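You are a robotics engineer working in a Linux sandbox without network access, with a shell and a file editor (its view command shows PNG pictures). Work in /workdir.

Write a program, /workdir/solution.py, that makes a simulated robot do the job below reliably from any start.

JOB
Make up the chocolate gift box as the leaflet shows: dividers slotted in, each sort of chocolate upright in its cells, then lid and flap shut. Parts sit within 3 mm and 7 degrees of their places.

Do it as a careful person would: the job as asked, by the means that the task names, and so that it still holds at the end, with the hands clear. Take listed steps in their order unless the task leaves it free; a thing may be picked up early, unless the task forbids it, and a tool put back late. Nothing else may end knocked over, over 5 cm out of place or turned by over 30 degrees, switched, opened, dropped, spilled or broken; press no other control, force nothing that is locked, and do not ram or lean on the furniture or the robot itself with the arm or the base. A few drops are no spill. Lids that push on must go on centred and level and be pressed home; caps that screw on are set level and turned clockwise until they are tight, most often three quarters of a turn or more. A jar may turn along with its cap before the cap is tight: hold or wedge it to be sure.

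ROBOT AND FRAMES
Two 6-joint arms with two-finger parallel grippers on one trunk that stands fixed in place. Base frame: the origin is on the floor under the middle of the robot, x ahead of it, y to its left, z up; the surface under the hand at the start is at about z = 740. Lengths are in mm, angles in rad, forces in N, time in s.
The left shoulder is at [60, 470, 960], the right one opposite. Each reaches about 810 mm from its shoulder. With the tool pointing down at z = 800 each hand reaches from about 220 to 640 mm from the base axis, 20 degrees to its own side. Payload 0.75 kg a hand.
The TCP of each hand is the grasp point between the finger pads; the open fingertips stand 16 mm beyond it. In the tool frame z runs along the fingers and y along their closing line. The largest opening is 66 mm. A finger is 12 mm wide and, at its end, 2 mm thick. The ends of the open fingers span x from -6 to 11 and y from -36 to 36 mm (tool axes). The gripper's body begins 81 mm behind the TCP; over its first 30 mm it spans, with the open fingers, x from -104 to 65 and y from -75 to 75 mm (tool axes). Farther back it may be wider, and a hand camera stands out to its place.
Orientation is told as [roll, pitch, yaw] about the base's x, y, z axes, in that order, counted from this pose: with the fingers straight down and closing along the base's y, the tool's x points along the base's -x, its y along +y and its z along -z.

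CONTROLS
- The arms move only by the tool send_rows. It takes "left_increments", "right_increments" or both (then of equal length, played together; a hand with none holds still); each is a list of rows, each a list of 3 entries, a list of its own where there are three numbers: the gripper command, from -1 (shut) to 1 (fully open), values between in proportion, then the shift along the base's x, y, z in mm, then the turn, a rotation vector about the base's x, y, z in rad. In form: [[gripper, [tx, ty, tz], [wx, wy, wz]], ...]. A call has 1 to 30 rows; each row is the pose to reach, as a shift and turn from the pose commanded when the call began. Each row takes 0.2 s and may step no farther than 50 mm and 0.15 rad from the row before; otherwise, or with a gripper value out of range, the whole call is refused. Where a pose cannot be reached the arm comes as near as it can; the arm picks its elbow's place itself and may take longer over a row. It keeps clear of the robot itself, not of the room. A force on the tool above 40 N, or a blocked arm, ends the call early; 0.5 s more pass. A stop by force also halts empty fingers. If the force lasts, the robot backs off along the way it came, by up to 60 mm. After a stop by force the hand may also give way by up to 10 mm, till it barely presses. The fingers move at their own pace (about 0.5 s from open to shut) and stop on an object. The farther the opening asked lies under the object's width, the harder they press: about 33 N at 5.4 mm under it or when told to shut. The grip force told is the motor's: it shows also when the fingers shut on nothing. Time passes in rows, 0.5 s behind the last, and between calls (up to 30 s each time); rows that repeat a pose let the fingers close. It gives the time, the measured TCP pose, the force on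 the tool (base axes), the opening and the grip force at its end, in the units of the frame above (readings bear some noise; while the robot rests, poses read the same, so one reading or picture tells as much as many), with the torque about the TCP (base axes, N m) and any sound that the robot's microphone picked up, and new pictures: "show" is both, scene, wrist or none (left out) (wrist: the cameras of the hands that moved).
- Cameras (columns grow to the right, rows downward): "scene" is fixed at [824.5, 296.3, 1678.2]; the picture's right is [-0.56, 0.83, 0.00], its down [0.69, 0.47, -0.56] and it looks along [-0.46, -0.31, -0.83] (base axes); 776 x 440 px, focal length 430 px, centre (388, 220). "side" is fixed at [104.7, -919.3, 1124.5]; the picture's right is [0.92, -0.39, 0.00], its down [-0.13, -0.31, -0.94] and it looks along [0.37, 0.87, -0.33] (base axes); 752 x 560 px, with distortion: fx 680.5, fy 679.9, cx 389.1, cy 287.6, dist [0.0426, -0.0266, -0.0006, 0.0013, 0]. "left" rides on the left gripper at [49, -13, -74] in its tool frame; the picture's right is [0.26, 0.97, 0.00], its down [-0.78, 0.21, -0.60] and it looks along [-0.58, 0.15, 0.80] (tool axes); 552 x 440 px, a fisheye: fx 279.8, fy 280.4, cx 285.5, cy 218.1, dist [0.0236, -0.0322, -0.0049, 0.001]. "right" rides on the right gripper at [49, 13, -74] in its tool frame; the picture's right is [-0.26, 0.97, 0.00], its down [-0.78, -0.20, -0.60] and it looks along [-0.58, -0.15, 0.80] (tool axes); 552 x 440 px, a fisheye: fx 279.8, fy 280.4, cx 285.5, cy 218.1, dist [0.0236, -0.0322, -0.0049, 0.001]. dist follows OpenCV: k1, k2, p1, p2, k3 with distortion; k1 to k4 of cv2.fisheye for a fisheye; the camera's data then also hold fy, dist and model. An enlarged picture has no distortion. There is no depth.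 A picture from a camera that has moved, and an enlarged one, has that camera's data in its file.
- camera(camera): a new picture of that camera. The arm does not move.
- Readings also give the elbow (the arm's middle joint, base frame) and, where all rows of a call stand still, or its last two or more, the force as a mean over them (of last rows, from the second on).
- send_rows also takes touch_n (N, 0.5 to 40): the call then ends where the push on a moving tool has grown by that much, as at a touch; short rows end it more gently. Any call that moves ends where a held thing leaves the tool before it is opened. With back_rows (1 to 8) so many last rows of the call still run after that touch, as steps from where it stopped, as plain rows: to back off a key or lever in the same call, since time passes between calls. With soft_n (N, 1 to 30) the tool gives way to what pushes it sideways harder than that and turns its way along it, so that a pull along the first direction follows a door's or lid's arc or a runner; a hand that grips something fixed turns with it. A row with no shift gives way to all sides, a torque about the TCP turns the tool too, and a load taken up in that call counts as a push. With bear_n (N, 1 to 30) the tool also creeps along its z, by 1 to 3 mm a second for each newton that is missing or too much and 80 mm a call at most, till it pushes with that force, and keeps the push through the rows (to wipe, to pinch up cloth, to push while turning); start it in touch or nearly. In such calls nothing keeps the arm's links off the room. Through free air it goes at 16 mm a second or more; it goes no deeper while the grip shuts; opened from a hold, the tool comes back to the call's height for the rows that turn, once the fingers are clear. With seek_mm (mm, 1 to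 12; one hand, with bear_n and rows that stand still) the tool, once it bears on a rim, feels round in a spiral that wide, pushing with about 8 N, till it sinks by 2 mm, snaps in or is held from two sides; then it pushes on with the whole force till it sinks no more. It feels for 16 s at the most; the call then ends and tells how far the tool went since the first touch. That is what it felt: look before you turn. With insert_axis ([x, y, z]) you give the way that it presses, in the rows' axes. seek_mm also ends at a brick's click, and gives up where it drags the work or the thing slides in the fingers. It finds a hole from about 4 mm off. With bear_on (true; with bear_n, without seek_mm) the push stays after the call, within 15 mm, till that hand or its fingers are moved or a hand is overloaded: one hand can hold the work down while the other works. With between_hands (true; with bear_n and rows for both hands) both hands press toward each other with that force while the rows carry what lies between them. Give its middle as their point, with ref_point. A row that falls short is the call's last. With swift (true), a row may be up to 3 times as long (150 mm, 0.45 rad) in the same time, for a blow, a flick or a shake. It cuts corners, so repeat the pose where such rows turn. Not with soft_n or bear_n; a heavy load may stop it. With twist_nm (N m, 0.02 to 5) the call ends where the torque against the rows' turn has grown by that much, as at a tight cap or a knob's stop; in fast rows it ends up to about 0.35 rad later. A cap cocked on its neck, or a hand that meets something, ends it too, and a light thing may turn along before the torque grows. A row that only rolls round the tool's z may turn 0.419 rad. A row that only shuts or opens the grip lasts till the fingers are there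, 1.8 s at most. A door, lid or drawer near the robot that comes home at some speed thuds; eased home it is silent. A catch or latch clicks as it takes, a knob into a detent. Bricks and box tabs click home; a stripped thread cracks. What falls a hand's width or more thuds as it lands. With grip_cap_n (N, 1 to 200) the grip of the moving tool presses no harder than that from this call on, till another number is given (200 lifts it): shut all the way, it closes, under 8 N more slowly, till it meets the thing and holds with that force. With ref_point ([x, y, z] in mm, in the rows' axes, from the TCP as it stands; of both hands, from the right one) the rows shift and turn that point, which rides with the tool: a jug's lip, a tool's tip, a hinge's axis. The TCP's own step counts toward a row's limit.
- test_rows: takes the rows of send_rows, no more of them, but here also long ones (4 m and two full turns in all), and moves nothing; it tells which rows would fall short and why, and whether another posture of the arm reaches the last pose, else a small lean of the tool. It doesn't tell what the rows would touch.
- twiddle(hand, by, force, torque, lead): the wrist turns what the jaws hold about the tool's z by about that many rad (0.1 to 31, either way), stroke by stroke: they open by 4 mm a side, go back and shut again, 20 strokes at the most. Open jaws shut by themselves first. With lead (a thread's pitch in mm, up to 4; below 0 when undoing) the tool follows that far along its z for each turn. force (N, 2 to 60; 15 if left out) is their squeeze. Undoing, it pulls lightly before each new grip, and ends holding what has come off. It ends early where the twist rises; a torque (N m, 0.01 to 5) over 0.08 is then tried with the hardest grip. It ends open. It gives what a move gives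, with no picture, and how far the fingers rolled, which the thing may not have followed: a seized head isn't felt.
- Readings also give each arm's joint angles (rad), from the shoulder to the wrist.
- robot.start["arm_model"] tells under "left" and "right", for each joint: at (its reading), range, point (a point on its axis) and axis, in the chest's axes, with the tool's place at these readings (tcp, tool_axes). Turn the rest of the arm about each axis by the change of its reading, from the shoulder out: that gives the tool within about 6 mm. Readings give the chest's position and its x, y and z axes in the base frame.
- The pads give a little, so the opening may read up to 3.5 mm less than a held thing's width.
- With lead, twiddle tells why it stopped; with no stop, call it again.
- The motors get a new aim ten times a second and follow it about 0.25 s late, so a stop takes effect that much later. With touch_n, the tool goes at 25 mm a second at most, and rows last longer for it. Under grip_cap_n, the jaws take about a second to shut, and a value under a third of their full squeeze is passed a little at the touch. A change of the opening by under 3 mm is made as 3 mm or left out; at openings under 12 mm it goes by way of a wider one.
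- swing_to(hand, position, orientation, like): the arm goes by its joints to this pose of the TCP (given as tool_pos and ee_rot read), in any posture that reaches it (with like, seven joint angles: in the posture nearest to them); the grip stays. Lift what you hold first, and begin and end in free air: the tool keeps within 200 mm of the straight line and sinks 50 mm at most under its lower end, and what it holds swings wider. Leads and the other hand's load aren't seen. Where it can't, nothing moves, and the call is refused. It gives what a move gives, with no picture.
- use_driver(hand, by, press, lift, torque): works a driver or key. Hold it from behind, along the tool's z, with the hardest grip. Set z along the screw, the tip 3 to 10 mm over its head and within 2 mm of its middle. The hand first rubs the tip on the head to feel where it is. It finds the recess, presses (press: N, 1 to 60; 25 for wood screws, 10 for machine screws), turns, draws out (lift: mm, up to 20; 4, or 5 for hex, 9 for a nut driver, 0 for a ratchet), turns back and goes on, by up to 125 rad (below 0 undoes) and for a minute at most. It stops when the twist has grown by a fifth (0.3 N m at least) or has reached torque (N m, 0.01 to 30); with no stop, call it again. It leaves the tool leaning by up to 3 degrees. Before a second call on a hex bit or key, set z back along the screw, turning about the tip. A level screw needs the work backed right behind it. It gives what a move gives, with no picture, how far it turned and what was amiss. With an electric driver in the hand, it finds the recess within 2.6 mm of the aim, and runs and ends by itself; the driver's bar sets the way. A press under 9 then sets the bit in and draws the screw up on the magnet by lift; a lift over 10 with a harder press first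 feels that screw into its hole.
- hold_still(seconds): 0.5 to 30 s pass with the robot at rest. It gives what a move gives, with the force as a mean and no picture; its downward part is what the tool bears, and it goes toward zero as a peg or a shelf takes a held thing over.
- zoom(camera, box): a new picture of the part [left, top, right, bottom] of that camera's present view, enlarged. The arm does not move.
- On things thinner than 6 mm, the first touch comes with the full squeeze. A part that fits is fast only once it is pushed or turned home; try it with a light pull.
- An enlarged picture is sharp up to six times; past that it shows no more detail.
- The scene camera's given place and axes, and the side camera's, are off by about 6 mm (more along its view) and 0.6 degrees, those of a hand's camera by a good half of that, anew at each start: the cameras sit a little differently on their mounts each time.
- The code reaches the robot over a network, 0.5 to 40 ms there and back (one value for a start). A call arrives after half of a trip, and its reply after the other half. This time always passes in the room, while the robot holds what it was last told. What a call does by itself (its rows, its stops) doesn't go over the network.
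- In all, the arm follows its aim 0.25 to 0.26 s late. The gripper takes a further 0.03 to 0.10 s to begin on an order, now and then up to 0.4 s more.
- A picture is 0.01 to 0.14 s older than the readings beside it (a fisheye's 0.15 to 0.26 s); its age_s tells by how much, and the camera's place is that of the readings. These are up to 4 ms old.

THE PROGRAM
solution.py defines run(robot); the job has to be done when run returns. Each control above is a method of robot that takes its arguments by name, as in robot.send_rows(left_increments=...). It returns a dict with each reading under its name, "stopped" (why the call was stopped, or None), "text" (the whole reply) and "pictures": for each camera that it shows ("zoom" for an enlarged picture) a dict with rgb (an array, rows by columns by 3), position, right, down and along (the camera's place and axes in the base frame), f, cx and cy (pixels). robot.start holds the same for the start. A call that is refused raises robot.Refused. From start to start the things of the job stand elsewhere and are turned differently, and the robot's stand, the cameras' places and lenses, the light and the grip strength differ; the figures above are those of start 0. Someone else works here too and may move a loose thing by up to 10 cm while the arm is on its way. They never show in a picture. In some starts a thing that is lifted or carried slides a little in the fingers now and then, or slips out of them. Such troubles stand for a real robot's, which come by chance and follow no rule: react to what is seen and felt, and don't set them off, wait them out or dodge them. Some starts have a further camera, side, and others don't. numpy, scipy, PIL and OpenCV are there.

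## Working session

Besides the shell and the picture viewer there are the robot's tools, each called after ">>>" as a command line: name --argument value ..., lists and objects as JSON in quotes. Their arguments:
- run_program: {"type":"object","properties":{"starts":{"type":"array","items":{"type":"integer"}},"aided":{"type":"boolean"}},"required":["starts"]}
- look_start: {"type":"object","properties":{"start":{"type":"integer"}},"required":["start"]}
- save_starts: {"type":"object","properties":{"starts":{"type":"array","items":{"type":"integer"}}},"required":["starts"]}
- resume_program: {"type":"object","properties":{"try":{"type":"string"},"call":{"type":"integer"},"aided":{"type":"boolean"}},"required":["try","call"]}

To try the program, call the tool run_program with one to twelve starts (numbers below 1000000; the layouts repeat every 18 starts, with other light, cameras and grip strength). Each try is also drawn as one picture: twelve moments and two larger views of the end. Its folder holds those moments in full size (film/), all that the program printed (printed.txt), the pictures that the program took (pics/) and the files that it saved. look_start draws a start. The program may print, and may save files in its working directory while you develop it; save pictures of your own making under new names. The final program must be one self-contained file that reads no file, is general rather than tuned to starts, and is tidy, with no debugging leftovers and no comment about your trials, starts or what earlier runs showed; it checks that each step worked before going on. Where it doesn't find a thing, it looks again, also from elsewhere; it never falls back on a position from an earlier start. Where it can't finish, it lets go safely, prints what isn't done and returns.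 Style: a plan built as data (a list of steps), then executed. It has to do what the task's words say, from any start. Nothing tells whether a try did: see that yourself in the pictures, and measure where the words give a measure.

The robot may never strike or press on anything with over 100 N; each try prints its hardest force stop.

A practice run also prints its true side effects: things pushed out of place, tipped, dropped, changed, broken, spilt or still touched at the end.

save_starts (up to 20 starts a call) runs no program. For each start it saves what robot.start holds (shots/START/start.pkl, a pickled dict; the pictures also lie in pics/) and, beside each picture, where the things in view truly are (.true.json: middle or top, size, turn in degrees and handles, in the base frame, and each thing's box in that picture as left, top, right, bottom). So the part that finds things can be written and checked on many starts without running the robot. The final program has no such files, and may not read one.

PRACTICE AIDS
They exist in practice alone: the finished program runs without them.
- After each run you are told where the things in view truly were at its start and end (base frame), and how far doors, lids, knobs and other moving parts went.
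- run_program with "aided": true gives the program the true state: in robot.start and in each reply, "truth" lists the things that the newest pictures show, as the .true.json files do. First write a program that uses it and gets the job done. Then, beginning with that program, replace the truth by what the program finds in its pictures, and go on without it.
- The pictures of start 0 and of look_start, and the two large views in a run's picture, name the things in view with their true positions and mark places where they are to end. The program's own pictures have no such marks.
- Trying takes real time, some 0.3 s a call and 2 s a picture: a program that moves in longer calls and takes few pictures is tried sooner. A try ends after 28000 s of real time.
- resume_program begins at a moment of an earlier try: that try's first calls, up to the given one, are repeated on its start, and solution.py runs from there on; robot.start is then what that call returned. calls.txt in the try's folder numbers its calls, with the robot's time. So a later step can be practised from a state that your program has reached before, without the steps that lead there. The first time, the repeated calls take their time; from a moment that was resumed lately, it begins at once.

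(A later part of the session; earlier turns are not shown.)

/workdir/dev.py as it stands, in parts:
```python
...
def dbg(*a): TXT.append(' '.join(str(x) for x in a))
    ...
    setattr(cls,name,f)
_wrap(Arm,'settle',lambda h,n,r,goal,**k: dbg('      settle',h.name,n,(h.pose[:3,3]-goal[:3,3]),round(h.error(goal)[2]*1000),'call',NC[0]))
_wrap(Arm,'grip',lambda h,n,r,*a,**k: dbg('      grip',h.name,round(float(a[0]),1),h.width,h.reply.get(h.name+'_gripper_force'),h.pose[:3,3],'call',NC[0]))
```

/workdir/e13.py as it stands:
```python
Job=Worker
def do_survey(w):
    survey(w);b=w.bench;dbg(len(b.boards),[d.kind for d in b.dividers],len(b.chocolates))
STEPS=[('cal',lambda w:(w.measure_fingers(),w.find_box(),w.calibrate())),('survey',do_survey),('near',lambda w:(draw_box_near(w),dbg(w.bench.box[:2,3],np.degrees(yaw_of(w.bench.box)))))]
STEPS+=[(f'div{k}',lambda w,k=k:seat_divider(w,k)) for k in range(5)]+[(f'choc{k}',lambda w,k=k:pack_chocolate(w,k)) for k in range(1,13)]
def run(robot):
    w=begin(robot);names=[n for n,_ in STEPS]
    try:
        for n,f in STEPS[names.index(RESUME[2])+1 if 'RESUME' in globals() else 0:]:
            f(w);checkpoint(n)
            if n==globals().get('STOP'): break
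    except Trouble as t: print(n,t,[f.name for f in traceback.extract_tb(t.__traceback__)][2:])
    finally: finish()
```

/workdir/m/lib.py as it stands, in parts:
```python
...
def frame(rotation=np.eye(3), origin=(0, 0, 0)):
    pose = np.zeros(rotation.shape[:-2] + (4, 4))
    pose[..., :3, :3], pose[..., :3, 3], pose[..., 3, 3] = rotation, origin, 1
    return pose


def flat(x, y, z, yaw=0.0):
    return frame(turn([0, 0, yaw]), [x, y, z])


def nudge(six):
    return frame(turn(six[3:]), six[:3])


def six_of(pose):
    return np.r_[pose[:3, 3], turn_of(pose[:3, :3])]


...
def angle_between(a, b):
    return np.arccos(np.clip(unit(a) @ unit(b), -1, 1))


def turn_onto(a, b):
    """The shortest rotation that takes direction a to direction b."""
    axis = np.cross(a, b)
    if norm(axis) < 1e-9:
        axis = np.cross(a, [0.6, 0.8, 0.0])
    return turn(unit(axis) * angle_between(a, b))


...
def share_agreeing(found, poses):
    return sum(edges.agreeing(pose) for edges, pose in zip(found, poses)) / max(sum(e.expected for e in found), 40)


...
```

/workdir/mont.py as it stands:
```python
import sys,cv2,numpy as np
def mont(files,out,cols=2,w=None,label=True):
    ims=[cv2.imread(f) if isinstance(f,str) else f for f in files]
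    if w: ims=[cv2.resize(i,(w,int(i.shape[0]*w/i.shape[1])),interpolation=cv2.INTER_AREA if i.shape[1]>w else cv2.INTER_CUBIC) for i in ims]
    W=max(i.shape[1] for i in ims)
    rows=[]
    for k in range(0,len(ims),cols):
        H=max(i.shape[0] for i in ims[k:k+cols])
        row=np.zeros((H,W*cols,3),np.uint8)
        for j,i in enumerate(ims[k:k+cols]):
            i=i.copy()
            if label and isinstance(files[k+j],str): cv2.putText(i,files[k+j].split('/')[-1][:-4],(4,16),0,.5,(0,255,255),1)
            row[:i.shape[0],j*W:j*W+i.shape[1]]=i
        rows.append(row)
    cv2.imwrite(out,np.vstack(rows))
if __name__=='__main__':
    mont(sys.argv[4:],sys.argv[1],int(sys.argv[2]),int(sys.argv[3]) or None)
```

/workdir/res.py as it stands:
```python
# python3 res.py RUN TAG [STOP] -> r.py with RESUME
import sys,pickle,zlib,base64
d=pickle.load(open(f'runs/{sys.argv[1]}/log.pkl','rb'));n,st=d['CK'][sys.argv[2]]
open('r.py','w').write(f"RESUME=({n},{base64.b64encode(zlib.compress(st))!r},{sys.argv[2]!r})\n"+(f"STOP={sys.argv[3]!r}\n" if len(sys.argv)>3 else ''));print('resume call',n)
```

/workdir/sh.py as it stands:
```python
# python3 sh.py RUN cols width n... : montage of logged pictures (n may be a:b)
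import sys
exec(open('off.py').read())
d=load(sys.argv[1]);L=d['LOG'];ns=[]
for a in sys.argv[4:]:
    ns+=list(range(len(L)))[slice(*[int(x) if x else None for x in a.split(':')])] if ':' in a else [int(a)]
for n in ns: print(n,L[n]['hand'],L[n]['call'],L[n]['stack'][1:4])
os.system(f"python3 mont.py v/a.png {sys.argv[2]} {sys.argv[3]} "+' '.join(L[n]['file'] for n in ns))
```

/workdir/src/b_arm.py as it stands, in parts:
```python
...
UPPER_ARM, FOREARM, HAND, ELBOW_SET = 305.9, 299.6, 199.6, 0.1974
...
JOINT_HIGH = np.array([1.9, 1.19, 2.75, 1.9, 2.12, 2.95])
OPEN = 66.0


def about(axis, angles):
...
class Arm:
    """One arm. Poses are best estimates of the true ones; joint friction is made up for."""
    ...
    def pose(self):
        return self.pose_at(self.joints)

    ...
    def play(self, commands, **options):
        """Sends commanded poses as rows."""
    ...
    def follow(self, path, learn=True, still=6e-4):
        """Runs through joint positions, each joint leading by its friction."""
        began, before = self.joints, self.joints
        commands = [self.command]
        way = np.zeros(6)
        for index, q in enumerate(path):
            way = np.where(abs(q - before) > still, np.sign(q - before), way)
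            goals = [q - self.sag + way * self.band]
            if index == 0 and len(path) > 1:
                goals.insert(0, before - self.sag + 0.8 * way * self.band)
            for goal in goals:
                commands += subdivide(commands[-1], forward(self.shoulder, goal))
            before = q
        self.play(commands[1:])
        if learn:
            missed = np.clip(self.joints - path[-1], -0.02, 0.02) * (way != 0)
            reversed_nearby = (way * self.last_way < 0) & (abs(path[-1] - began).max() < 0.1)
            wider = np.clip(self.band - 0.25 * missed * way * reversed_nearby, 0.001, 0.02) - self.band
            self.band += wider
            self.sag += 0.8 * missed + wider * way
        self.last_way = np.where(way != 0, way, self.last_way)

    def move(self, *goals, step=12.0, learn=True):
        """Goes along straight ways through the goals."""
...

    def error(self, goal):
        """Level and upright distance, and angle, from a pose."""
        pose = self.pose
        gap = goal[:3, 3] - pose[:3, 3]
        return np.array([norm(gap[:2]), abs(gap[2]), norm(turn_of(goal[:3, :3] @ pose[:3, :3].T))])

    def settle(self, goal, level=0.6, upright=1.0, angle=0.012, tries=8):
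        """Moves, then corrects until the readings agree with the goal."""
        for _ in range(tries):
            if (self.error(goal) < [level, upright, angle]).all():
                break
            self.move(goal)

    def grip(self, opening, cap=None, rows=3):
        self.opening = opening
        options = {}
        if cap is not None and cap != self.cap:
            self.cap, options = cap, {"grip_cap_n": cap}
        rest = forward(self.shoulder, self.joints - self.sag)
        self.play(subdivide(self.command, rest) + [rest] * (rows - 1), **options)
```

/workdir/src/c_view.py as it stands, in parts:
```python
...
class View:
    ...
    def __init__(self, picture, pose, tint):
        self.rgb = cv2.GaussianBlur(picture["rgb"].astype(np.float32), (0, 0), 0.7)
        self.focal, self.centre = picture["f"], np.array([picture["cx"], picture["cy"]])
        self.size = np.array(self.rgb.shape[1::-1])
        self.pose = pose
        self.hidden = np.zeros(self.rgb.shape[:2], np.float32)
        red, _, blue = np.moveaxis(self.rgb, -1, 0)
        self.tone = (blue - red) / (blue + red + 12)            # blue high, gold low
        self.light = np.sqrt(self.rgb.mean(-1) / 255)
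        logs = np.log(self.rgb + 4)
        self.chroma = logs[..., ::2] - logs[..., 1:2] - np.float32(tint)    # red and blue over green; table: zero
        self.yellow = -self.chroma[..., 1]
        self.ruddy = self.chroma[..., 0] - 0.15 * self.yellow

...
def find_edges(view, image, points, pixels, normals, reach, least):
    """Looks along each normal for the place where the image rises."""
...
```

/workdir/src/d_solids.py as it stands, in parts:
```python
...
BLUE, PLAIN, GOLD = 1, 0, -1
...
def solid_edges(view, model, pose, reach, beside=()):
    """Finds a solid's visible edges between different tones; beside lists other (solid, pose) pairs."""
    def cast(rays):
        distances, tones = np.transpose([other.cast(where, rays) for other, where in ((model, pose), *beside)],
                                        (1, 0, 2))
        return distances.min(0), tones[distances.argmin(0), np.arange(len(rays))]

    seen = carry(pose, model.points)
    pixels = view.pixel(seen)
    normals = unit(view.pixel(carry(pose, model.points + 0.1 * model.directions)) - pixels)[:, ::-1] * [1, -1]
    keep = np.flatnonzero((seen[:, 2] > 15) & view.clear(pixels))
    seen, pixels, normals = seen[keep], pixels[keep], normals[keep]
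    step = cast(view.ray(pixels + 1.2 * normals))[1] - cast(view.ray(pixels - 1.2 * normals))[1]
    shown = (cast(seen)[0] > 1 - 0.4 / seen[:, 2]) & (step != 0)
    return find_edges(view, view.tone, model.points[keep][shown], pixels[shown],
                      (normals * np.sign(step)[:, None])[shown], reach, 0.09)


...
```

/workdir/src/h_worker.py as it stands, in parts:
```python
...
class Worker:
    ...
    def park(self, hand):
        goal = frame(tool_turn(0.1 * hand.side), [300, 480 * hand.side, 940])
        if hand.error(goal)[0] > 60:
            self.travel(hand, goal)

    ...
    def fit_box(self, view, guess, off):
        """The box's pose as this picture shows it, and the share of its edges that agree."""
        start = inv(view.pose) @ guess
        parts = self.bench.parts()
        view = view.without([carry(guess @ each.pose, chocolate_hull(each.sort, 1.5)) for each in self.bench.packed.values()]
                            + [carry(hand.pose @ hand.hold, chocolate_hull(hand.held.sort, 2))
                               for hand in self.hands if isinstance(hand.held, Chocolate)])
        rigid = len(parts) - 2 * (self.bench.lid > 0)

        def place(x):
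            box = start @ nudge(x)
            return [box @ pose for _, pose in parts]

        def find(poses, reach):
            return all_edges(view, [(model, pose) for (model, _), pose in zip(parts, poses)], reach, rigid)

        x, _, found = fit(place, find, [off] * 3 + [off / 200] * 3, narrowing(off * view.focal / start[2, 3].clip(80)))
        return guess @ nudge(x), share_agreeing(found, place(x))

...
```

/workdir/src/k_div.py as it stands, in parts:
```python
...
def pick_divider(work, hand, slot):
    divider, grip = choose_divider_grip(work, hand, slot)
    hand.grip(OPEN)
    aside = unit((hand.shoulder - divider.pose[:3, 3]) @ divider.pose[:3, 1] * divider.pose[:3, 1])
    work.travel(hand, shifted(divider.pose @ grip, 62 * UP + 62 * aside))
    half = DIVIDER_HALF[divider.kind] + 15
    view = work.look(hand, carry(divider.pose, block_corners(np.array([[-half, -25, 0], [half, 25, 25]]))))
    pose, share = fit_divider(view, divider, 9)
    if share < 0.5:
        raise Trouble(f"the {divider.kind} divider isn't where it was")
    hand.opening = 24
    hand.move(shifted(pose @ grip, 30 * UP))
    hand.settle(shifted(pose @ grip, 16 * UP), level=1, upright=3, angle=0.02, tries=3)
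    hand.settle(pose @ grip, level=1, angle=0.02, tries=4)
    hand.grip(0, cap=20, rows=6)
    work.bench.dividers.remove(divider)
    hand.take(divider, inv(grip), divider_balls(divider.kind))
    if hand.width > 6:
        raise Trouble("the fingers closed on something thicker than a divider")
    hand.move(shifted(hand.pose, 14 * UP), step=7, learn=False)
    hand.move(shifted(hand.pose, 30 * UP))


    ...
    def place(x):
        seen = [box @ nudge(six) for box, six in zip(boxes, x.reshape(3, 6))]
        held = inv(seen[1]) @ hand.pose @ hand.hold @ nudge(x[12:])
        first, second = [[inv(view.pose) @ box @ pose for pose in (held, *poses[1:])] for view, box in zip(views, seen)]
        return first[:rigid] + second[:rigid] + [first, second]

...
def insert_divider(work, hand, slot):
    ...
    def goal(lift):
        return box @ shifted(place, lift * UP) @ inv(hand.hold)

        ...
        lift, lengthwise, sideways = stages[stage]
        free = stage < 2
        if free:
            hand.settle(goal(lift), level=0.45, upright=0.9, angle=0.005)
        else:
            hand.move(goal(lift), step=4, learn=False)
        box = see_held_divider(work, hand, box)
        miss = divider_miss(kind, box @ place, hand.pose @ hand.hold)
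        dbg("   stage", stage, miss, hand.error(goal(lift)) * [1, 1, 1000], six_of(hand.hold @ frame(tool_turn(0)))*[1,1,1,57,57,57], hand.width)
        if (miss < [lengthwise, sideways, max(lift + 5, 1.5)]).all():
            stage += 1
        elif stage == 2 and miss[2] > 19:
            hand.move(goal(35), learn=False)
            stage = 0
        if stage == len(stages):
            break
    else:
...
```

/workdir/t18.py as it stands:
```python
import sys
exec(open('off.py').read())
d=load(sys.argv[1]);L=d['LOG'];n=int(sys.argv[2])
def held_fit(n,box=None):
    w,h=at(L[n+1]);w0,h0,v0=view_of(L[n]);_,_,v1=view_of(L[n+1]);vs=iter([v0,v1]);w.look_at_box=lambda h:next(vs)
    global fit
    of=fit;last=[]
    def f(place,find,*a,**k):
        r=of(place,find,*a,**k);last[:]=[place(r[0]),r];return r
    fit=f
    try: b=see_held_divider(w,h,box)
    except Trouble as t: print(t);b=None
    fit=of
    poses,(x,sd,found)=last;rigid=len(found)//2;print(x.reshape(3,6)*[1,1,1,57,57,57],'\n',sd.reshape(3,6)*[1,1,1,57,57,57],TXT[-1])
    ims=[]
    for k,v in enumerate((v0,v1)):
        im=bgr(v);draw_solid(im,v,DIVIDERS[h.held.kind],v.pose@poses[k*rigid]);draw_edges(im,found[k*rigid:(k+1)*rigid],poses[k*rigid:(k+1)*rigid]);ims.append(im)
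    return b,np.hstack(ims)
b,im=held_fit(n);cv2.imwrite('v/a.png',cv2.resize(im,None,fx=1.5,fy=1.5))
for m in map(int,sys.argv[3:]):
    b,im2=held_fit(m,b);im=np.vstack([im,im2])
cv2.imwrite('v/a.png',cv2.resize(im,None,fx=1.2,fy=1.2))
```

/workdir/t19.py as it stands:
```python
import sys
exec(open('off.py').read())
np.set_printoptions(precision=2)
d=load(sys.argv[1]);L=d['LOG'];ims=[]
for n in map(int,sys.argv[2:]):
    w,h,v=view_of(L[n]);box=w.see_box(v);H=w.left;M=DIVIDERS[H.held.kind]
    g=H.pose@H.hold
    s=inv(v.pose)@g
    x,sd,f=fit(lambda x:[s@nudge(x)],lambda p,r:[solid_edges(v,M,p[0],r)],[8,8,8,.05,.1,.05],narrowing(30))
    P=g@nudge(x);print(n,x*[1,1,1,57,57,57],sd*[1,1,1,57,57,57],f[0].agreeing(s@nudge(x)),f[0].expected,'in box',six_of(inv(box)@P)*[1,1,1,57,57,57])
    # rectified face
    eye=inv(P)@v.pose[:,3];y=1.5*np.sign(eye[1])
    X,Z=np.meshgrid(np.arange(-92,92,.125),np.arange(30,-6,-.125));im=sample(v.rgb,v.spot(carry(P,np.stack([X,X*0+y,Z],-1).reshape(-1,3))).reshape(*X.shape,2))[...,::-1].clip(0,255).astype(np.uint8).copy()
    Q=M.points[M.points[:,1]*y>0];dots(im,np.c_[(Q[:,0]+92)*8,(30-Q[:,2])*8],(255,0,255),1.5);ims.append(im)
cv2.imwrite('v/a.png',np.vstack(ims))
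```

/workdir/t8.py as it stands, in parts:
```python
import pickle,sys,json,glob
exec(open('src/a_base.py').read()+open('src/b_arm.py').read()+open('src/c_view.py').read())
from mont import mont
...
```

```bash
cd /workdir && cat runs/023_start3/dbg.txt
```

```text
left 0 read [-0.  0.  0. -0. -0. -0.] seen [ 0.  0.  0. -0.  0.  0.] box [326.4  19.3 741.2   0.2   0.6 -30.8] 0.89 0.23
left 0.5 read [-0.4  0.  -0.1  0.  -2.   0. ] seen [ -6.9   0.8   1.7  -2.  -17.6   9.8] box [332.5  27.3 741.4   0.5   0.6 -29.7] 0.9 0.214
left 1.5 read [-0.8  0.3 -0.4  0.  -2.   0. ] seen [ -7.    1.1   1.8  -3.  -17.8   9.8] box [332.6  27.6 741.4   0.5   0.6 -29.7] 0.89 0.235
left 0 read [ 0. -0.  0.  0. -0. -0.] seen [ 0.  0. -0. -0.  0.  0.] box [331.2  27.4 736.8   1.4   0.1 -32.1] 0.94 0.24
left 0.5 read [ 0.   0.3 -0.1 -0.2  0.   2. ] seen [  3.8   0.7   3.9   7.3 -30.3  32.5] box [330.7  29.  739.8   0.7  -0.1 -29.7] 0.95 0.228
left 1.5 read [-0.1  0.7 -0.5 -1.2  0.   1.9] seen [  3.9   1.1   4.    7.9 -29.8  33.5] box [330.8  28.8 740.1   0.7  -0.1 -29.7] 0.94 0.239
left 0 read [ 0.  0.  0.  0.  0. -0.] seen [-0.  0.  0.  0.  0.  0.] box [335.2  26.4 742.3  -0.4   0.8 -28.6] 0.87 0.235
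left 0.5 read [ 0.2  0.  -0.1 -0.9 -0.1 -3.5] seen [  0.8  -1.   -2.1  -8.   16.5 -23.8] box [334.6  25.2 741.4   0.4   0.6 -29.8] 0.88 0.232
left 1.5 read [ 0.8  0.2 -0.5 -0.9 -0.  -3.5] seen [  1.   -1.1  -2.3  -7.8  17.1 -24.2] box [334.4  25.5 741.5   0.4   0.6 -29.9] 0.87 0.23
right 0 read [-0.  0.  0.  0. -0.  0.] seen [ 0.  0.  0. -0. -0.  0.] box [334.2  32.4 740.8  -0.3  -0.6 -28.9] 0.9 0.176
right 0.5 read [-0.9  0.  -0.4  0.  -2.   0. ] seen [ 5.2  0.2  1.1 -4.1  8.8 -6.4] box [338.   27.4 741.3  -0.4  -0.5 -29.5] 0.9 0.173
right 1.5 read [-1.2  0.1 -0.5 -0.3 -2.9 -2. ] seen [ 5.5  0.5  1.1 -5.1  8.7 -6.6] box [338.   27.4 741.2  -0.4  -0.5 -29.4] 0.88 0.181
right 0 read [ 0.  0.  0. -0. -0. -0.] seen [-0.  0.  0.  0. -0.  0.] box [337.1  24.  739.8  -1.8   0.1 -29.8] 0.89 0.163
right 0.5 read [-0.1  0.1  0.1 -0.6  2.1  5. ] seen [  1.6  -0.4   1.    1.2 -12.4  10. ] box [336.9  24.1 740.9  -1.5   0.  -29.3] 0.9 0.184
right 1.5 read [-0.3  0.5 -0.  -0.9  2.1  7. ] seen [  1.8  -0.3   0.9   0.9 -11.5  11.1] box [336.9  24.1 740.9  -1.5   0.1 -29.3] 0.9 0.182
right 0 read [ 0. -0.  0.  0.  0.  0.] seen [-0. -0. -0.  0.  0.  0.] box [336.7  27.8 741.5  -0.4  -1.5 -29. ] 0.94 0.178
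right 0.5 read [  0.6  -0.4  -0.2   2.7   0.3 -11. ] seen [ -1.2  -1.2  -1.7  -5.1  14.1 -23.4] box [337.3  28.2 741.2  -0.5  -0.9 -29.7] 0.94 0.185
right 1.5 read [  0.8  -0.3  -0.3   1.7   0.3 -12.7] seen [ -1.   -1.3  -2.   -5.1  14.1 -24. ] box [337.2  28.2 741.2  -0.5  -0.9 -29.6] 0.95 0.183
```

```bash
cd /workdir && python3 - <<'E'
def sub(p,a,b):
    s=open(p).read();assert a in s,(p,a);open(p,'w').write(s.replace(a,b))
sub('src/b_arm.py',"self.play(commands[1:])","self.play(commands[1:] + commands[-1:] * 3)         # rest, as pictures lag behind the readings")
sub('src/c_view.py',"""        red, _, blue = np.moveaxis(self.rgb, -1, 0)
        self.tone = (blue - red) / (blue + red + 12)            # blue high, gold low
""","""        red, green, blue = np.moveaxis(self.rgb, -1, 0)
        self.tone = (blue - red) / (blue + red + 12)            # blue high, gold low
        self.gilt = (blue - 0.7 * green) / 100                  # the same, but true to edges beside dark parts
""")
sub('src/d_solids.py',"""    return find_edges(view, view.tone, model.points""","""    return find_edges(view, view.gilt if GOLD in model.tones else view.tone, model.points""")
E
python3 t19.py 022_start3 1 3; python3 t18.py 022_start3 1 3;  echo "STOP='choc3'" > r.py; ./mk.sh dev.py e13.py r.py
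```

```text
1 [9.12 6.07 3.79 0.39 0.34 2.01] [0.67 0.75 0.61 0.55 0.25 0.37] 101 112 in box [  -8.98   18.28   61.19    2.43   -0.7  -178.32]
3 [ 9.17  3.5  -3.29  0.92 -1.99  2.05] [0.71 0.86 0.8  0.54 0.36 0.43] 103 117 in box [  -3.88   22.99   31.6    -2.65   -4.44 -178.26]
[[-0.1 -0.1 -0.3 -0.2  0.1 -0. ]
 [ 6.5 -0.  -0.   0.7  0.1  0. ]
 [ 3.5  0.5  1.5  0.6  1.   0.7]] 
 [[0.1 0.1 0.2 0.1 0.1 0.1]
 [0.1 0.1 0.2 0.3 0.2 0.1]
 [0.4 0.1 0.4 0.2 0.3 0.1]]    shares [(99, 118), (33, 49)]
[[ 0.  -0.1  0.  -0.1 -0.  -0. ]
 [ 1.  -0.4  4.   0.1  0.1 -0. ]
 [ 1.5 -0.2 -1.   0.2 -1.1 -0.1]] 
 [[0.1 0.1 0.2 0.1 0.1 0.1]
 [0.1 0.1 0.1 0.2 0.1 0.1]
 [0.3 0.1 0.3 0.2 0.2 0.1]]    shares [(104, 120), (26, 46)]
```

>>> run_program --starts '[3]' --aided true

```text
start 3: the program ran to its end; ended at 335 s after 184 calls; force stops 0; side effects: chocolates short is still touched; chocolates short does not stay where it was left; picture: runs/024_start3/film.png
truly, at the start (base frame, mm): chocolate gift box middle [481.0, 5.0, 757.0], turned 111.0 degrees; long divider middle [594.0, 266.0, 766.0], turned -92.0 degrees; long divider middle [552.0, 268.0, 766.0], turned -92.0 degrees; short divider middle [510.0, 269.0, 766.0], turned -92.0 degrees; short divider middle [468.0, 271.0, 766.0], turned -92.0 degrees; short divider middle [426.0, 272.0, 766.0], turned -92.0 degrees; foiled chocolate middle [397.0, -148.0, 768.0], turned -178.0 degrees; star chocolate middle [499.0, -271.0, 767.0], turned 63.0 degrees; nut chocolate middle [360.0, -411.0, 752.0], turned 116.0 degrees; star chocolate middle [446.0, -157.0, 767.0], turned -104.0 degrees; nut chocolate middle [440.0, -241.0, 767.0], turned -76.0 degrees; foiled chocolate middle [558.0, -252.0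, 768.0], turned -48.0 degrees; foiled chocolate middle [367.0, -311.0, 753.0], turned 113.0 degrees; nut chocolate middle [479.0, -350.0, 767.0], turned 162.0 degrees; star chocolate middle [650.0, -240.0, 753.0], turned 105.0 degrees; nut chocolate middle [618.0, -432.0, 753.0], turned -163.0 degrees
truly, at the end (base frame, mm): chocolate gift box middle [340.0, 37.0, 757.0], turned -30.0 degrees; long divider middle [330.0, 19.0, 755.0], turned -30.0 degrees; long divider middle [350.0, 55.0, 755.0], turned -30.0 degrees; short divider middle [508.0, 269.0, 766.0], turned -92.0 degrees; short divider middle [466.0, 271.0, 766.0], turned -92.0 degrees; short divider middle [370.0, 22.0, 800.0], turned 62.0 degrees; foiled chocolate middle [397.0, -148.0, 768.0], turned -178.0 degrees; star chocolate middle [499.0, -271.0, 767.0], turned 63.0 degrees; nut chocolate middle [360.0, -411.0, 752.0], turned 116.0 degrees; star chocolate middle [446.0, -157.0, 767.0], turned -104.0 degrees; nut chocolate middle [440.0, -241.0, 767.0], turned -76.0 degrees; foiled chocolate middle [558.0, -252.0, 768.0], turned -48.0 degrees; foiled chocolate middle [367.0, -311.0, 753.0], turned 113.0 degrees; nut chocolate middle [479.0, -350.0, 767.0], turned 162.0 degrees; star chocolate middle [650.0, -240.0, 753.0], turned 105.0 degrees; nut chocolate middle [618.0, -432.0, 753.0], turned -163.0 degrees
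div2 the box isn't where it was ['seat_divider', 'insert_divider', 'see_held_divider', 'see_box']
```

```bash
cd /workdir && cat runs/024_start3/dbg.txt
```

```text
== cal call 31 pic 11 t 71.7 real 54 cpu 3
2 ['short', 'short', 'short', 'long', 'long'] 12
== survey call 49 pic 19 t 107.6 real 86 cpu 8
      grip left 26.0 26.1 0.0 [301.3 480.6 941.8] call 51
      settle left 3 [-0.7  0.2 -1. ] 6 call 57
      settle left 2 [ 0.2 -0.6 -0.5] 2 call 59
      grip left 0.0 6.4 22.5 [449.6  80.9 777. ] call 60
      settle left 1 [0.1 0.5 0. ] 2 call 63
      grip left 22.0 22.6 0.0 [417.5   7.2 774.8] call 64
[341.7  38.3] -29.65698861857992
== near call 68 pic 21 t 163.6 real 134 cpu 9
      grip right 66.0 66.1 0.2 [ 297.1 -481.   935.1] call 69
      grip left 66.0 65.8 0.0 [299.3 481.  943.4] call 71
      settle left 2 [-0.5  0.3 -1.4] 10 call 76
      settle left 2 [ 0.8 -0.2  0.3] 3 call 78
      grip left 0.0 1.7 25.9 [556.  264.7 784.3] call 79
   shares [(107, 128), (31, 49)]
      settle left 8 [-0.4 -0.9  1. ] 3 call 92
   shares [(120, 140), (24, 48)]
   stage 0 [ 0.3  1.3 35.5] [1.  0.2 7.7] [  0.5  -0.2  28.1  -1.6  -1.1 178.9] 1.7
      settle left 8 [ 0.6 -0.3  0.3] 5 call 102
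   shares [(109, 117), (21, 46)]
   stage 1 [ 0.5  0.6 25.3] [0.7 0.3 5. ] [  0.6  -0.1  28.5  -1.4  -1.2 178.9] 1.7
   shares [(101, 111), (23, 46)]
   stage 2 [ 0.7  0.6 13.8] [0.6 1.2 9.9] [  3.3  -0.   28.8  -1.4  -1.3 178.9] 1.7
   shares [(68, 77), (2, 30)]
   stage 3 [0.1 0.3 0.5] [ 0.2  1.3 10. ] [  3.3  -0.1  29.1  -1.7  -1.3 178.9] 1.7
      grip left 14.0 13.6 0.1 [358.9  55.8 772.4] call 111
== div0 call 112 pic 32 t 229.1 real 210 cpu 11
      grip right 66.0 66.1 0.0 [ 364.8 -114.2  833.7] call 113
      grip left 66.0 66.1 0.1 [359.7  54.1 819.9] call 115
      settle left 1 [0.8 0.2 0.8] 6 call 119
      settle left 1 [0.  0.1 0.6] 4 call 120
      grip left 0.0 1.7 26.1 [598.  264.1 783.7] call 121
   shares [(76, 78), (28, 45)]
      settle left 8 [ 1.5 -1.1  0.7] 4 call 135
   shares [(121, 129), (27, 48)]
   stage 0 [ 1.2  0.6 35.5] [1.3 0.4 1.5] [ -0.4  -0.   27.9  -0.8  -0.5 178.8] 1.7
      settle left 3 [ 0.1 -0.3  0.5] 2 call 140
   shares [(123, 128), (28, 48)]
   stage 0 [ 0.4  0.3 35.5] [0.5 0.4 1.4] [ -0.5  -0.   27.8  -0.9  -0.5 178.8] 1.7
      settle left 6 [-0.2 -0.1  0.2] 4 call 148
   shares [(125, 130), (20, 48)]
   stage 1 [ 1.5  0.8 31.7] [ 0.7  0.4 69.1] [ -1.6   0.1  27.9  -7.1  -0.5 178.6] 1.7
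      settle left 8 [ 0.7 -1.  -0.1] 5 call 158
   shares [(119, 131), (22, 48)]
   stage 1 [ 0.5  0.2 26.1] [0.7 0.2 9.6] [ -1.6   0.1  28.   -7.5  -0.6 178.5] 1.7
   shares [(82, 94), (18, 46)]
   stage 2 [ 0.8  0.2 12. ] [1.  0.2 3.7] [ -1.2   0.2  28.7  -7.8  -0.4 178.6] 1.7
   shares [(59, 73), (0, 46)]
   stage 3 [0.9 0.2 0.1] [0.9 1.4 3.9] [ -1.3   0.2  29.   -7.8  -0.3 178.6] 1.7
      grip left 14.0 13.6 0.0 [337.9  17.6 771.9] call 167
== div1 call 168 pic 47 t 302.7 real 303 cpu 13
      grip right 66.0 66.1 0.1 [ 364.8 -119.   840.2] call 169
      grip left 66.0 66.1 0.0 [338.5  16.5 817.9] call 171
      settle left 1 [ 0.1 -0.4 -0.9] 4 call 176
      settle left 1 [ 0.5 -0.3  0.3] 6 call 177
      grip left 0.0 1.4 25.8 [429.6 275.5 786. ] call 178
```

```bash
cd /workdir && python3 sh.py 024_start3 3 450 -6:
```

```text
44 left 163 ['look_at_box', 'see_held_divider', 'insert_divider']
45 right 165 ['look_at_box', 'see_held_divider', 'insert_divider']
46 left 166 ['look_at_box', 'see_held_divider', 'insert_divider']
47 left 174 ['pick_divider', 'seat_divider', '<lambda>']
48 right 183 ['look_at_box', 'see_held_divider', 'insert_divider']
49 left 184 ['look_at_box', 'see_held_divider', 'insert_divider']
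```

View /workdir/v/a.png

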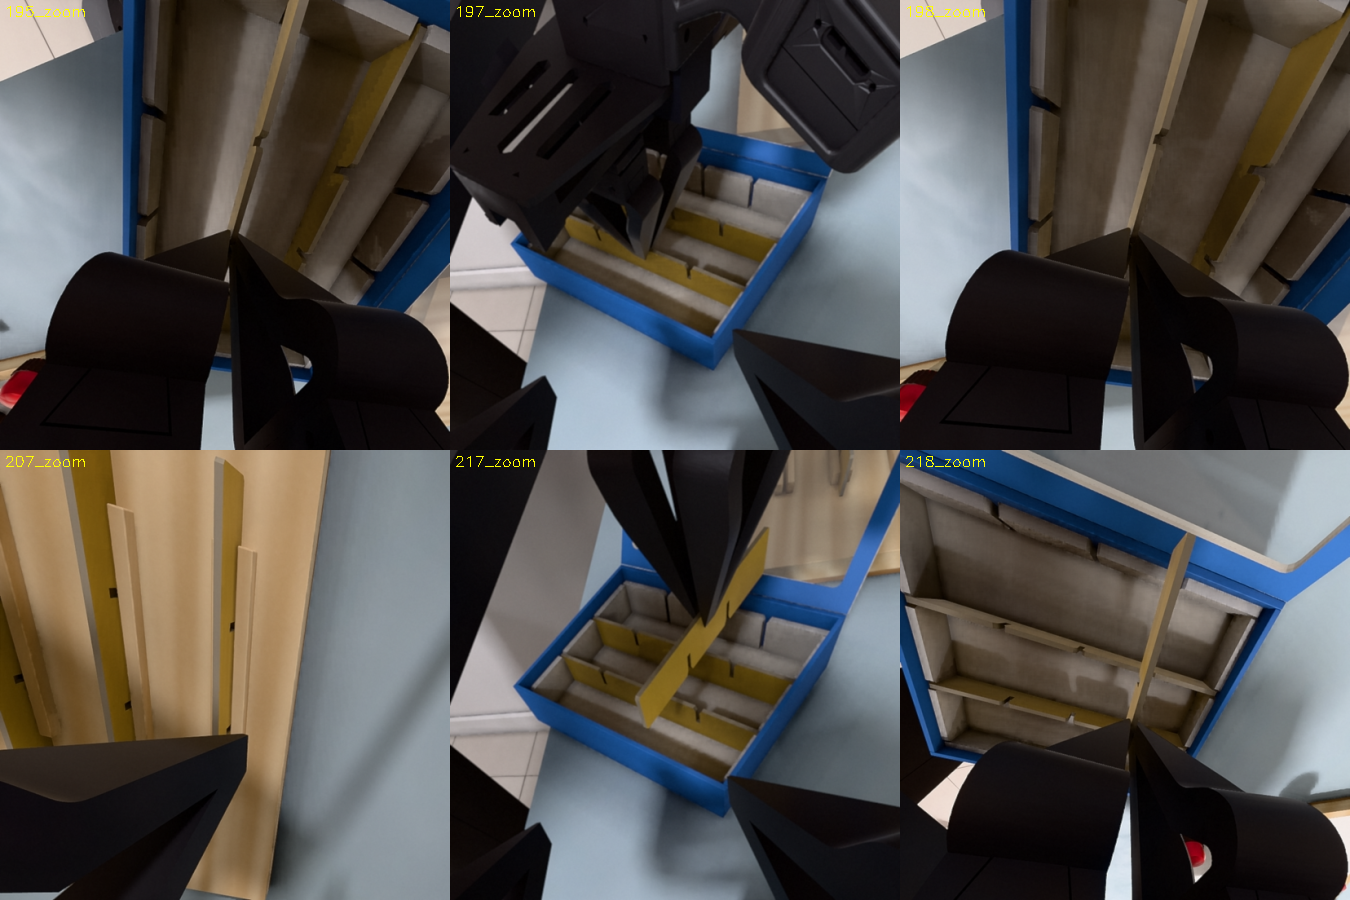

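```bash
cd /workdir && cat > ed.py <<'E'
def sub(p,a,b,n=1):
    p='/workdir/'+p;s=open(p).read();assert a in s,(p,a);assert n==0 or s.count(a)==n,(p,a,s.count(a));open(p,'w').write(s.replace(a,b))
def between(p,a,b,new):
    p='/workdir/'+p;s=open(p).read();i=s.index(a);j=s.index(b,i) if b else len(s);open(p,'w').write(s[:i]+new+s[j:])
E
python3 - <<'E'
from ed import *
between('src/b_arm.py',"    def error(self, goal):","    def grip(",'''    def error(self, goal):
        """How far the held thing's place is from a goal: across and along the fingers, in roll and in tilt."""
        six = six_of(inv(goal @ WORK_POINT) @ self.pose @ WORK_POINT)
        return np.array([norm(six[:2]), abs(six[2]), abs(six[5]), norm(six[3:5])])

    def settle(self, goal, across=0.5, along=1.0, roll=0.02, tries=6):
        """Moves, then corrects until the readings agree with the goal. The wrist alone does the finest part."""
        for _ in range(tries):
            if (self.error(goal) < [across, along, roll, 0.03]).all():
                break
            wrist = self.pose @ flat(0, 0, -HAND)
            sight = (goal @ WORK_POINT - wrist)[:3, 3]
            if angle_between(sight, goal[:3, 2]) < 0.018 and abs(norm(sight) - HAND - WORK_POINT[2, 3]) < along:
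                self.move(frame(turn_onto(goal[:3, 2], sight) @ goal[:3, :3], wrist[:3, 3]) @ flat(0, 0, HAND))
            else:
                self.move(goal)

''')
sub('src/b_arm.py',"OPEN = 66.0\n","OPEN = 66.0\nWORK_POINT = flat(0, 0, 25)\n")
sub('src/h_worker.py',"if hand.error(goal)[0] > 60:","if norm((hand.pose - goal)[:3, 3]) > 60:")
sub('src/h_worker.py',"return guess @ nudge(x), share_agreeing(found, place(x))","return guess @ nudge(x), share_agreeing(found[:1], place(x))")
import re
for f in('j_box','k_div','l_pack'):
    s=open(f'src/{f}.py').read();s=s.replace('level=','across=').replace('upright=','along=').replace('angle=0','roll=0');open(f'src/{f}.py','w').write(s)
sub('src/k_div.py',"hand.error(goal(lift)) * [1, 1, 1000]","hand.error(goal(lift)) * [1, 1, 1000, 1000]")
sub('src/k_div.py',"across=0.45, along=0.9, roll=0.005","across=0.45, along=1.5, roll=0.004")
sub('dev.py',"(h.pose[:3,3]-goal[:3,3]),round(h.error(goal)[2]*1000)","h.error(goal)*[1,1,1e3,1e3]")
open('dev.py','a').write('''_follow=Arm.follow
def follow(h,path,*a,**k):
    q=h.joints;_follow(h,path,*a,**k)
    if globals().get('JLOG') and abs(path[-1]-q).max()<.15: dbg('         want',(path[-1]-q)*1e3,'miss',(h.joints-path[-1])*1e3,'sag',h.sag*1e3,'band',h.band*1e3)
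Arm.follow=follow
''')
E
grep -n "settle(" src/*.py; python3 res.py 024_start3 div1 choc3; echo JLOG=1 >> r.py; ./mk.sh dev.py e13.py r.py
```

```text
src/b_arm.py:152:    def settle(self, goal, across=0.5, along=1.0, roll=0.02, tries=6):
src/j_box.py:84:    hand.settle(shifted(box @ grip, 24 * UP), across=1.5, along=3, roll=0.03)
src/j_box.py:85:    hand.settle(box @ grip, across=1.5, along=1.5, roll=0.03, tries=3)
src/j_box.py:93:    hand.settle(shifted(bench.box @ grip, rise), across=2, along=1.5, roll=0.03, tries=3)
src/k_div.py:43:    hand.settle(shifted(pose @ grip, 16 * UP), across=1, along=3, roll=0.02, tries=3)
src/k_div.py:44:    hand.settle(pose @ grip, across=1, roll=0.02, tries=4)
src/k_div.py:117:            hand.settle(goal(lift), across=0.45, along=1.5, roll=0.004)
src/l_pack.py:167:    hand.settle(work.backed_off(hand, tool, 20), across=1.5, along=2, roll=0.04, tries=2)
src/l_pack.py:168:    hand.settle(tool, across=0.9, along=0.9, roll=0.04, tries=5)
src/l_pack.py:180:    hand.settle(shifted(tool, 0.5 * UP), across=3, along=1.2, roll=0.05, tries=3)
src/l_pack.py:204:    hand.settle(goal(32), across=2, along=3, roll=0.05, tries=3)
src/l_pack.py:212:        hand.settle(goal(0.8), across=0.5, along=0.8, roll=0.05, tries=6)
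resume call 168
```

>>> resume_program --try "024_start3" --call 168 --aided true

```text
start 3: the program ran to its end; ended at 399 s after 79 calls; force stops 0; side effects: chocolates short is still touched; picture: runs/025_start3/film.png
truly, at the start (base frame, mm): chocolate gift box middle [481.0, 5.0, 757.0], turned 111.0 degrees; long divider middle [594.0, 266.0, 766.0], turned -92.0 degrees; long divider middle [552.0, 268.0, 766.0], turned -92.0 degrees; short divider middle [510.0, 269.0, 766.0], turned -92.0 degrees; short divider middle [468.0, 271.0, 766.0], turned -92.0 degrees; short divider middle [426.0, 272.0, 766.0], turned -92.0 degrees; foiled chocolate middle [397.0, -148.0, 768.0], turned -178.0 degrees; star chocolate middle [499.0, -271.0, 767.0], turned 63.0 degrees; nut chocolate middle [360.0, -411.0, 752.0], turned 116.0 degrees; star chocolate middle [446.0, -157.0, 767.0], turned -104.0 degrees; nut chocolate middle [440.0, -241.0, 767.0], turned -76.0 degrees; foiled chocolate middle [558.0, -252.0, 768.0], turned -48.0 degrees; foiled chocolate middle [367.0, -311.0, 753.0], turned 113.0 degrees; nut chocolate middle [479.0, -350.0, 767.0], turned 162.0 degrees; star chocolate middle [650.0, -240.0, 753.0], turned 105.0 degrees; nut chocolate middle [618.0, -432.0, 753.0], turned -163.0 degrees
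truly, at the end (base frame, mm): chocolate gift box middle [345.0, 37.0, 757.0], turned -30.0 degrees; long divider middle [334.0, 19.0, 755.0], turned -30.0 degrees; long divider middle [355.0, 55.0, 755.0], turned -30.0 degrees; short divider middle [509.0, 269.0, 766.0], turned -92.0 degrees; short divider middle [467.0, 271.0, 766.0], turned -92.0 degrees; short divider middle [381.0, 16.0, 774.0], turned 60.0 degrees; foiled chocolate middle [397.0, -148.0, 768.0], turned -178.0 degrees; star chocolate middle [499.0, -271.0, 767.0], turned 63.0 degrees; nut chocolate middle [360.0, -411.0, 752.0], turned 116.0 degrees; star chocolate middle [446.0, -157.0, 767.0], turned -104.0 degrees; nut chocolate middle [440.0, -241.0, 767.0], turned -76.0 degrees; foiled chocolate middle [558.0, -252.0, 768.0], turned -48.0 degrees; foiled chocolate middle [367.0, -311.0, 753.0], turned 113.0 degrees; nut chocolate middle [479.0, -350.0, 767.0], turned 162.0 degrees; star chocolate middle [650.0, -240.0, 753.0], turned 105.0 degrees; nut chocolate middle [618.0, -432.0, 753.0], turned -163.0 degrees
div2 the divider isn't in the hand as it should be ['seat_divider', 'insert_divider', 'see_held_divider']
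```

```bash
cd /workdir && grep -v want runs/025_start3/dbg.txt; grep -B1 -A3 want runs/025_start3/dbg.txt | grep -E "want|settle" | sed -n 8,40p
```

```text
      grip right 66.0 66.1 0.0 [ 364.7 -118.9  840.2] call 169
      grip left 66.0 66.1 0.0 [338.5  16.6 817.2] call 171
      settle left 1 [0.8 0.6 4.1 4.1] call 176
      settle left 3 [0.3 0.8 3.8 3.5] call 179
      grip left 0.0 1.4 26.0 [430.3 273.5 786.4] call 180
   shares [(58, 70), (19, 43)]
      settle left 6 [1.  0.6 1.9 2.1] call 192
   shares [(46, 64), (17, 43)]
   stage 0 [ 0.8  0.9 34.2] [1.  1.2 3.4 5.5] [-2.4 -0.3 30.8  0.1 -0.3  0.1] 1.4
      settle left 6 [0.8 0.7 1.7 3.9] call 200
   shares [(42, 60), (15, 43)]
   stage 1 [ 0.1  0.7 26.7] [0.3 0.7 5.8 7.4] [-2.4 -0.2 31.   0.1 -0.   0.1] 1.4
   shares [(32, 52), (10, 41)]
   stage 2 [ 0.8  0.6 21.7] [ 0.4  6.5  6.6 49.6] [-3.4 -0.3 30.2  0.1 -2.2  0.2] 1.4
      settle left 2 [0.3 0.3 0.7 0.7] call 208
   shares [(46, 64), (16, 44)]
   stage 0 [ 2.1  1.5 35.9] [ 2.1  0.1 18.9 13.7] [-3.2 -0.3 30.6  0.  -2.9  0.2] 1.4
      settle left 6 [1.3 0.2 0.1 3.1] call 216
   shares [(47, 64), (16, 44)]
   stage 0 [ 1.4  0.9 34.5] [1.6 0.7 1.8 1.7] [-3.2 -0.4 31.1 -0.  -3.2  0.2] 1.4
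      settle left 2 [0.4 0.2 1.8 5.6] call 220
   shares [(46, 65), (16, 42)]
   stage 0 [ 0.   0.3 35.1] [0.2 0.1 0.9 4. ] [-3.1 -0.4 30.9 -0.  -3.1  0.3] 1.4
      settle left 6 [1.1 1.5 4.1 5.4] call 228
   shares [(42, 59), (16, 43)]
   stage 1 [ 0.   1.3 23.9] [1.1 1.7 3.8 2.7] [-3.6 -0.3 31.1 -0.1 -3.4  0.2] 1.4
      settle left 6 [0.7 0.9 3.2 2.2] call 236
   shares [(41, 57), (15, 43)]
   stage 1 [ 0.3  1.6 25.1] [1.  0.6 8.8 3.6] [-3.4 -0.3 31.1 -0.  -3.2  0.2] 1.4
      settle left 4 [0.1 0.1 1.9 4.5] call 242
   shares [(40, 58), (15, 42)]
   stage 1 [ 0.7  0.6 25.7] [0.8 0.2 5.5 5.9] [-3.5 -0.3 31.  -0.1 -3.2  0.2] 1.4
   shares [(29, 48), (9, 43)]
         want [  0.  -30.8  -5.    0.6  35.8  -0.8] miss [ 0.6 -4.  -0.9 -9.3 -0.6  3.4] sag [ 2.1 21.7  8.9  5.2 -0.7  0.8] band [ 4.9 14.1  8.1  1.6  1.   3. ]
         want [ -0.  -61.2 -18.6   1.7  79.8  -2.6] miss [-0.5 -7.7  1.7 -7.3 -1.5  3.1] sag [ 2.1 15.6 10.3  5.2 -1.8  3.2] band [ 4.9 14.1  8.1  1.6  1.   3. ]
         want [  9.9  48.4 -54.6   4.6   5.9  26.5] miss [ 0.8  3.4 -2.2 -2.3  3.5 -3.6] sag [-0.6 22.6 13.3  2.3 -0.7 -3.3] band [ 4.7 14.1  7.5  1.6  1.   3. ]
         want [ 0.   0.  -0.   0.2 -3.   5. ] miss [-0.1 -0.1 -0.2 -0.1  3.3 -0.1] sag [-0.6 22.6 13.3  2.3  1.1 -3.4] band [ 4.7 14.1  7.5  1.6  1.8  3. ]
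         want [ 0.  -0.   0.   0.2 -3.   0. ] miss [-0.1  0.5 -1.2  0.1 -9.3  0.9] sag [-0.6 22.6 13.3  2.3 -6.4 -3.4] band [ 4.7 14.1  7.5  1.6  1.8  3. ]
         want [-0.   0.  -0.   0.1 10.6 -1.1] miss [ 0.1 -0.9  1.  -3.3  1.1  2. ] sag [-0.6 22.6 13.3  2.3 -5.8 -2.3] band [ 4.7 14.1  7.5  1.6  1.5  3.5]
         want [ 0.  -0.   0.   3.  -1.8 -1.8] miss [-0.2  0.8 -2.1 -3.3  8.5  0.7] sag [-0.6 22.6 13.3 -0.3 -1.1 -1.8] band [ 4.7 14.1  7.5  1.6  3.7  3.5]
         want [-0.   0.  -0.   3.7 -6.1 -0.9] miss [ 0.3  0.  -0.3  3.5 -1.5  1.2] sag [-0.6 22.6 13.3  2.5 -2.3 -0.8] band [ 4.7 14.1  7.5  1.6  3.7  3.5]
      settle left 6 [1.  0.6 1.9 2.1] call 192
         want [  0.    7.5  14.5  -4.7 -25.2  -2. ] miss [ 0.3 -1.8  2.3  0.3 -5.7 -1. ] sag [-0.6 21.2 14.6  2.6 -6.9 -1.6] band [ 4.7 14.1  6.9  1.7  3.7  3.5]
         want [ 0.   0.  -0.  -1.3  3.8  1.6] miss [-0.3  1.  -2.5 -2.4  6.   4.2] sag [-0.6 21.2 14.6  0.7 -3.6  0.8] band [ 4.7 14.1  6.9  1.7  2.2  2.5]
         want [ 0.  -0.   0.   3.2 -3.2 -4.8] miss [-0.2 -0.8  1.1  2.2  0.8 -2.2] sag [-0.6 21.2 14.6  1.9 -3.1 -0.4] band [ 4.7 14.1  6.9  1.2  2.4  1.9]
         want [-0.   0.   0.  -1.6 -1.7  1.8] miss [-0.1  1.7 -3.4  1.  -0.2 -1.7] sag [-0.6 21.2 14.6  2.4 -3.3 -1.4] band [ 4.7 14.1  6.9  1.4  2.4  2.3]
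         want [ 0.   0.   0.  -0.7  3.6  1.5] miss [ 0.3 -0.7  1.5 -2.  -3.4 -0.3] sag [-0.6 21.2 14.6  0.8 -5.2 -1.6] band [ 4.7 14.1  6.9  1.4  3.2  2.3]
         want [ 0.   0.  -0.   1.2  1.9  0.9] miss [ 0.1  0.4 -1.1  2.4  3.6  1. ] sag [-0.6 21.2 14.6  2.3 -2.2 -0.8] band [ 4.7 14.1  6.9  1.   3.2  2.3]
      settle left 6 [0.8 0.7 1.7 3.9] call 200
         want [  2.3  18.8  13.5  -6.2 -36.7  -1.4] miss [ 0.7 -9.2 -2.5 -3.2 -1.   3.1] sag [-0.6 21.2 14.6  2.3 -2.2 -0.8] band [ 4.7 14.1  6.9  1.   3.2  2.3]
         want [-15.2   4.3 -66.   41.3  91.8 -20.4] miss [ 3.2  5.6 -4.1 -3.9  5.4  5.4] sag [-0.6 21.2 14.6  2.3 -2.2 -0.8] band [ 4.7 14.1  6.9  1.   3.2  2.3]
         want [-3.2 -5.6  4.1  3.9 -5.4 -5.4] miss [ 1.6  2.5  0.8 -2.5 -4.3  1.5] sag [ 0.6 22.5 15.1  0.3 -4.6  0.4] band [ 4.7 14.7  6.7  1.   2.1  2.3]
         want [-1.6 -2.5 -0.8  2.5  4.3 -1.5] miss [ 0.7 -1.7  2.1 -0.7 -0.5  0.1] sag [ 1.2 21.2 16.2 -0.3 -4.9  0.5] band [ 4.7 14.7  7.2  1.   2.3  2.3]
      settle left 2 [0.3 0.3 0.7 0.7] call 208
         want [ 0.  -0.  -0.   9.2  2.2 16.4] miss [-0.1 -0.3 -3.6 -2.1  9.6  0.5] sag [ 1.2 21.2 16.2 -1.9  2.7  0.8] band [ 4.7 14.7  7.2  1.   2.3  2.2]
         want [ 0.   0.  -0.   2.  -4.5 -0.4] miss [-0.3 -1.5  2.7 -1.  -6.1 -0. ] sag [ 1.2 21.2 16.2 -2.8 -0.9  0.8] band [ 4.7 14.7  7.2  1.   1.   2.2]
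         want [-0.  -0.   0.   1.8  3.6 -0.5] miss [ 0.   0.2 -0.5  4.2 -4.   1. ] sag [ 1.2 21.2 16.2  0.6 -3.1  0.8] band [ 4.7 14.7  7.2  1.   2.   2.2]
         want [ 0.   0.   0.  -4.3  4.6 -0.9] miss [-0.1  1.1 -2.4  1.3  3.1 -0.4] sag [ 1.2 21.2 16.2  1.3 -0.6  0.6] band [ 4.7 14.7  7.2  1.3  2.   2.1]
         want [-0.9  5.1 -4.6  1.4  1.9 -1.2] miss [ 0.8 -1.4  3.5 -3.2 -5.3  1.5] sag [ 1.8 20.4 19.1 -0.5 -4.9  1.8] band [ 4.7 15.1  7.2  2.1  2.   2.1]
         want [-0.  -0.   0.   1.4  1.5 -0.4] miss [-0.1 -0.7  1.4  3.9  3.4 -1.2] sag [ 1.8 20.4 19.1  2.7 -2.1  1.8] band [ 4.7 15.1  7.2  2.1  2.   2.1]
      settle left 6 [1.3 0.2 0.1 3.1] call 216
         want [ 0.   0.   0.  -4.1 -6.  -0.7] miss [-0.6  0.  -1.2 -2.  -4.2  0.9] sag [ 1.8 20.4 19.1  1.6 -4.5  2.6] band [ 4.7 15.1  7.2  1.6  1.   2.1]
         want [ 0.  -0.   0.   3.4  5.8 -1.8] miss [-0.4 -0.2  0.1  1.1  1.7  1.2] sag [ 1.8 20.4 19.1  2.2 -3.1  3.5] band [ 4.7 15.1  7.2  1.3  1.   2.1]
      settle left 2 [0.4 0.2 1.8 5.6] call 220
         want [ -0.7  17.7  -1.8   2.  -12.3  -2.8] miss [-2.3  3.3 -4.5  1.8  1.5 -2.8] sag [-0.1 23.1 15.5  3.6 -2.2  1.2] band [ 4.7 15.1  7.2  1.3  1.4  2.1]
         want [ 0.  -0.   0.   4.4  2.2 -1.1] miss [ 0.3 -1.2  1.9 -4.1  3.8  1.2] sag [-0.1 23.1 15.5  0.3  0.4  2.2] band [ 4.7 15.1  7.2  1.3  1.   2.1]
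```

```bash
cd /workdir && python3 sh.py 025_start3 2 640 5 6 7 8
```

```text
5 right 201 ['look_at_box', 'see_held_divider', 'insert_divider']
6 left 202 ['look_at_box', 'see_held_divider', 'insert_divider']
7 right 204 ['look_at_box', 'see_held_divider', 'insert_divider']
8 left 205 ['look_at_box', 'see_held_divider', 'insert_divider']
```

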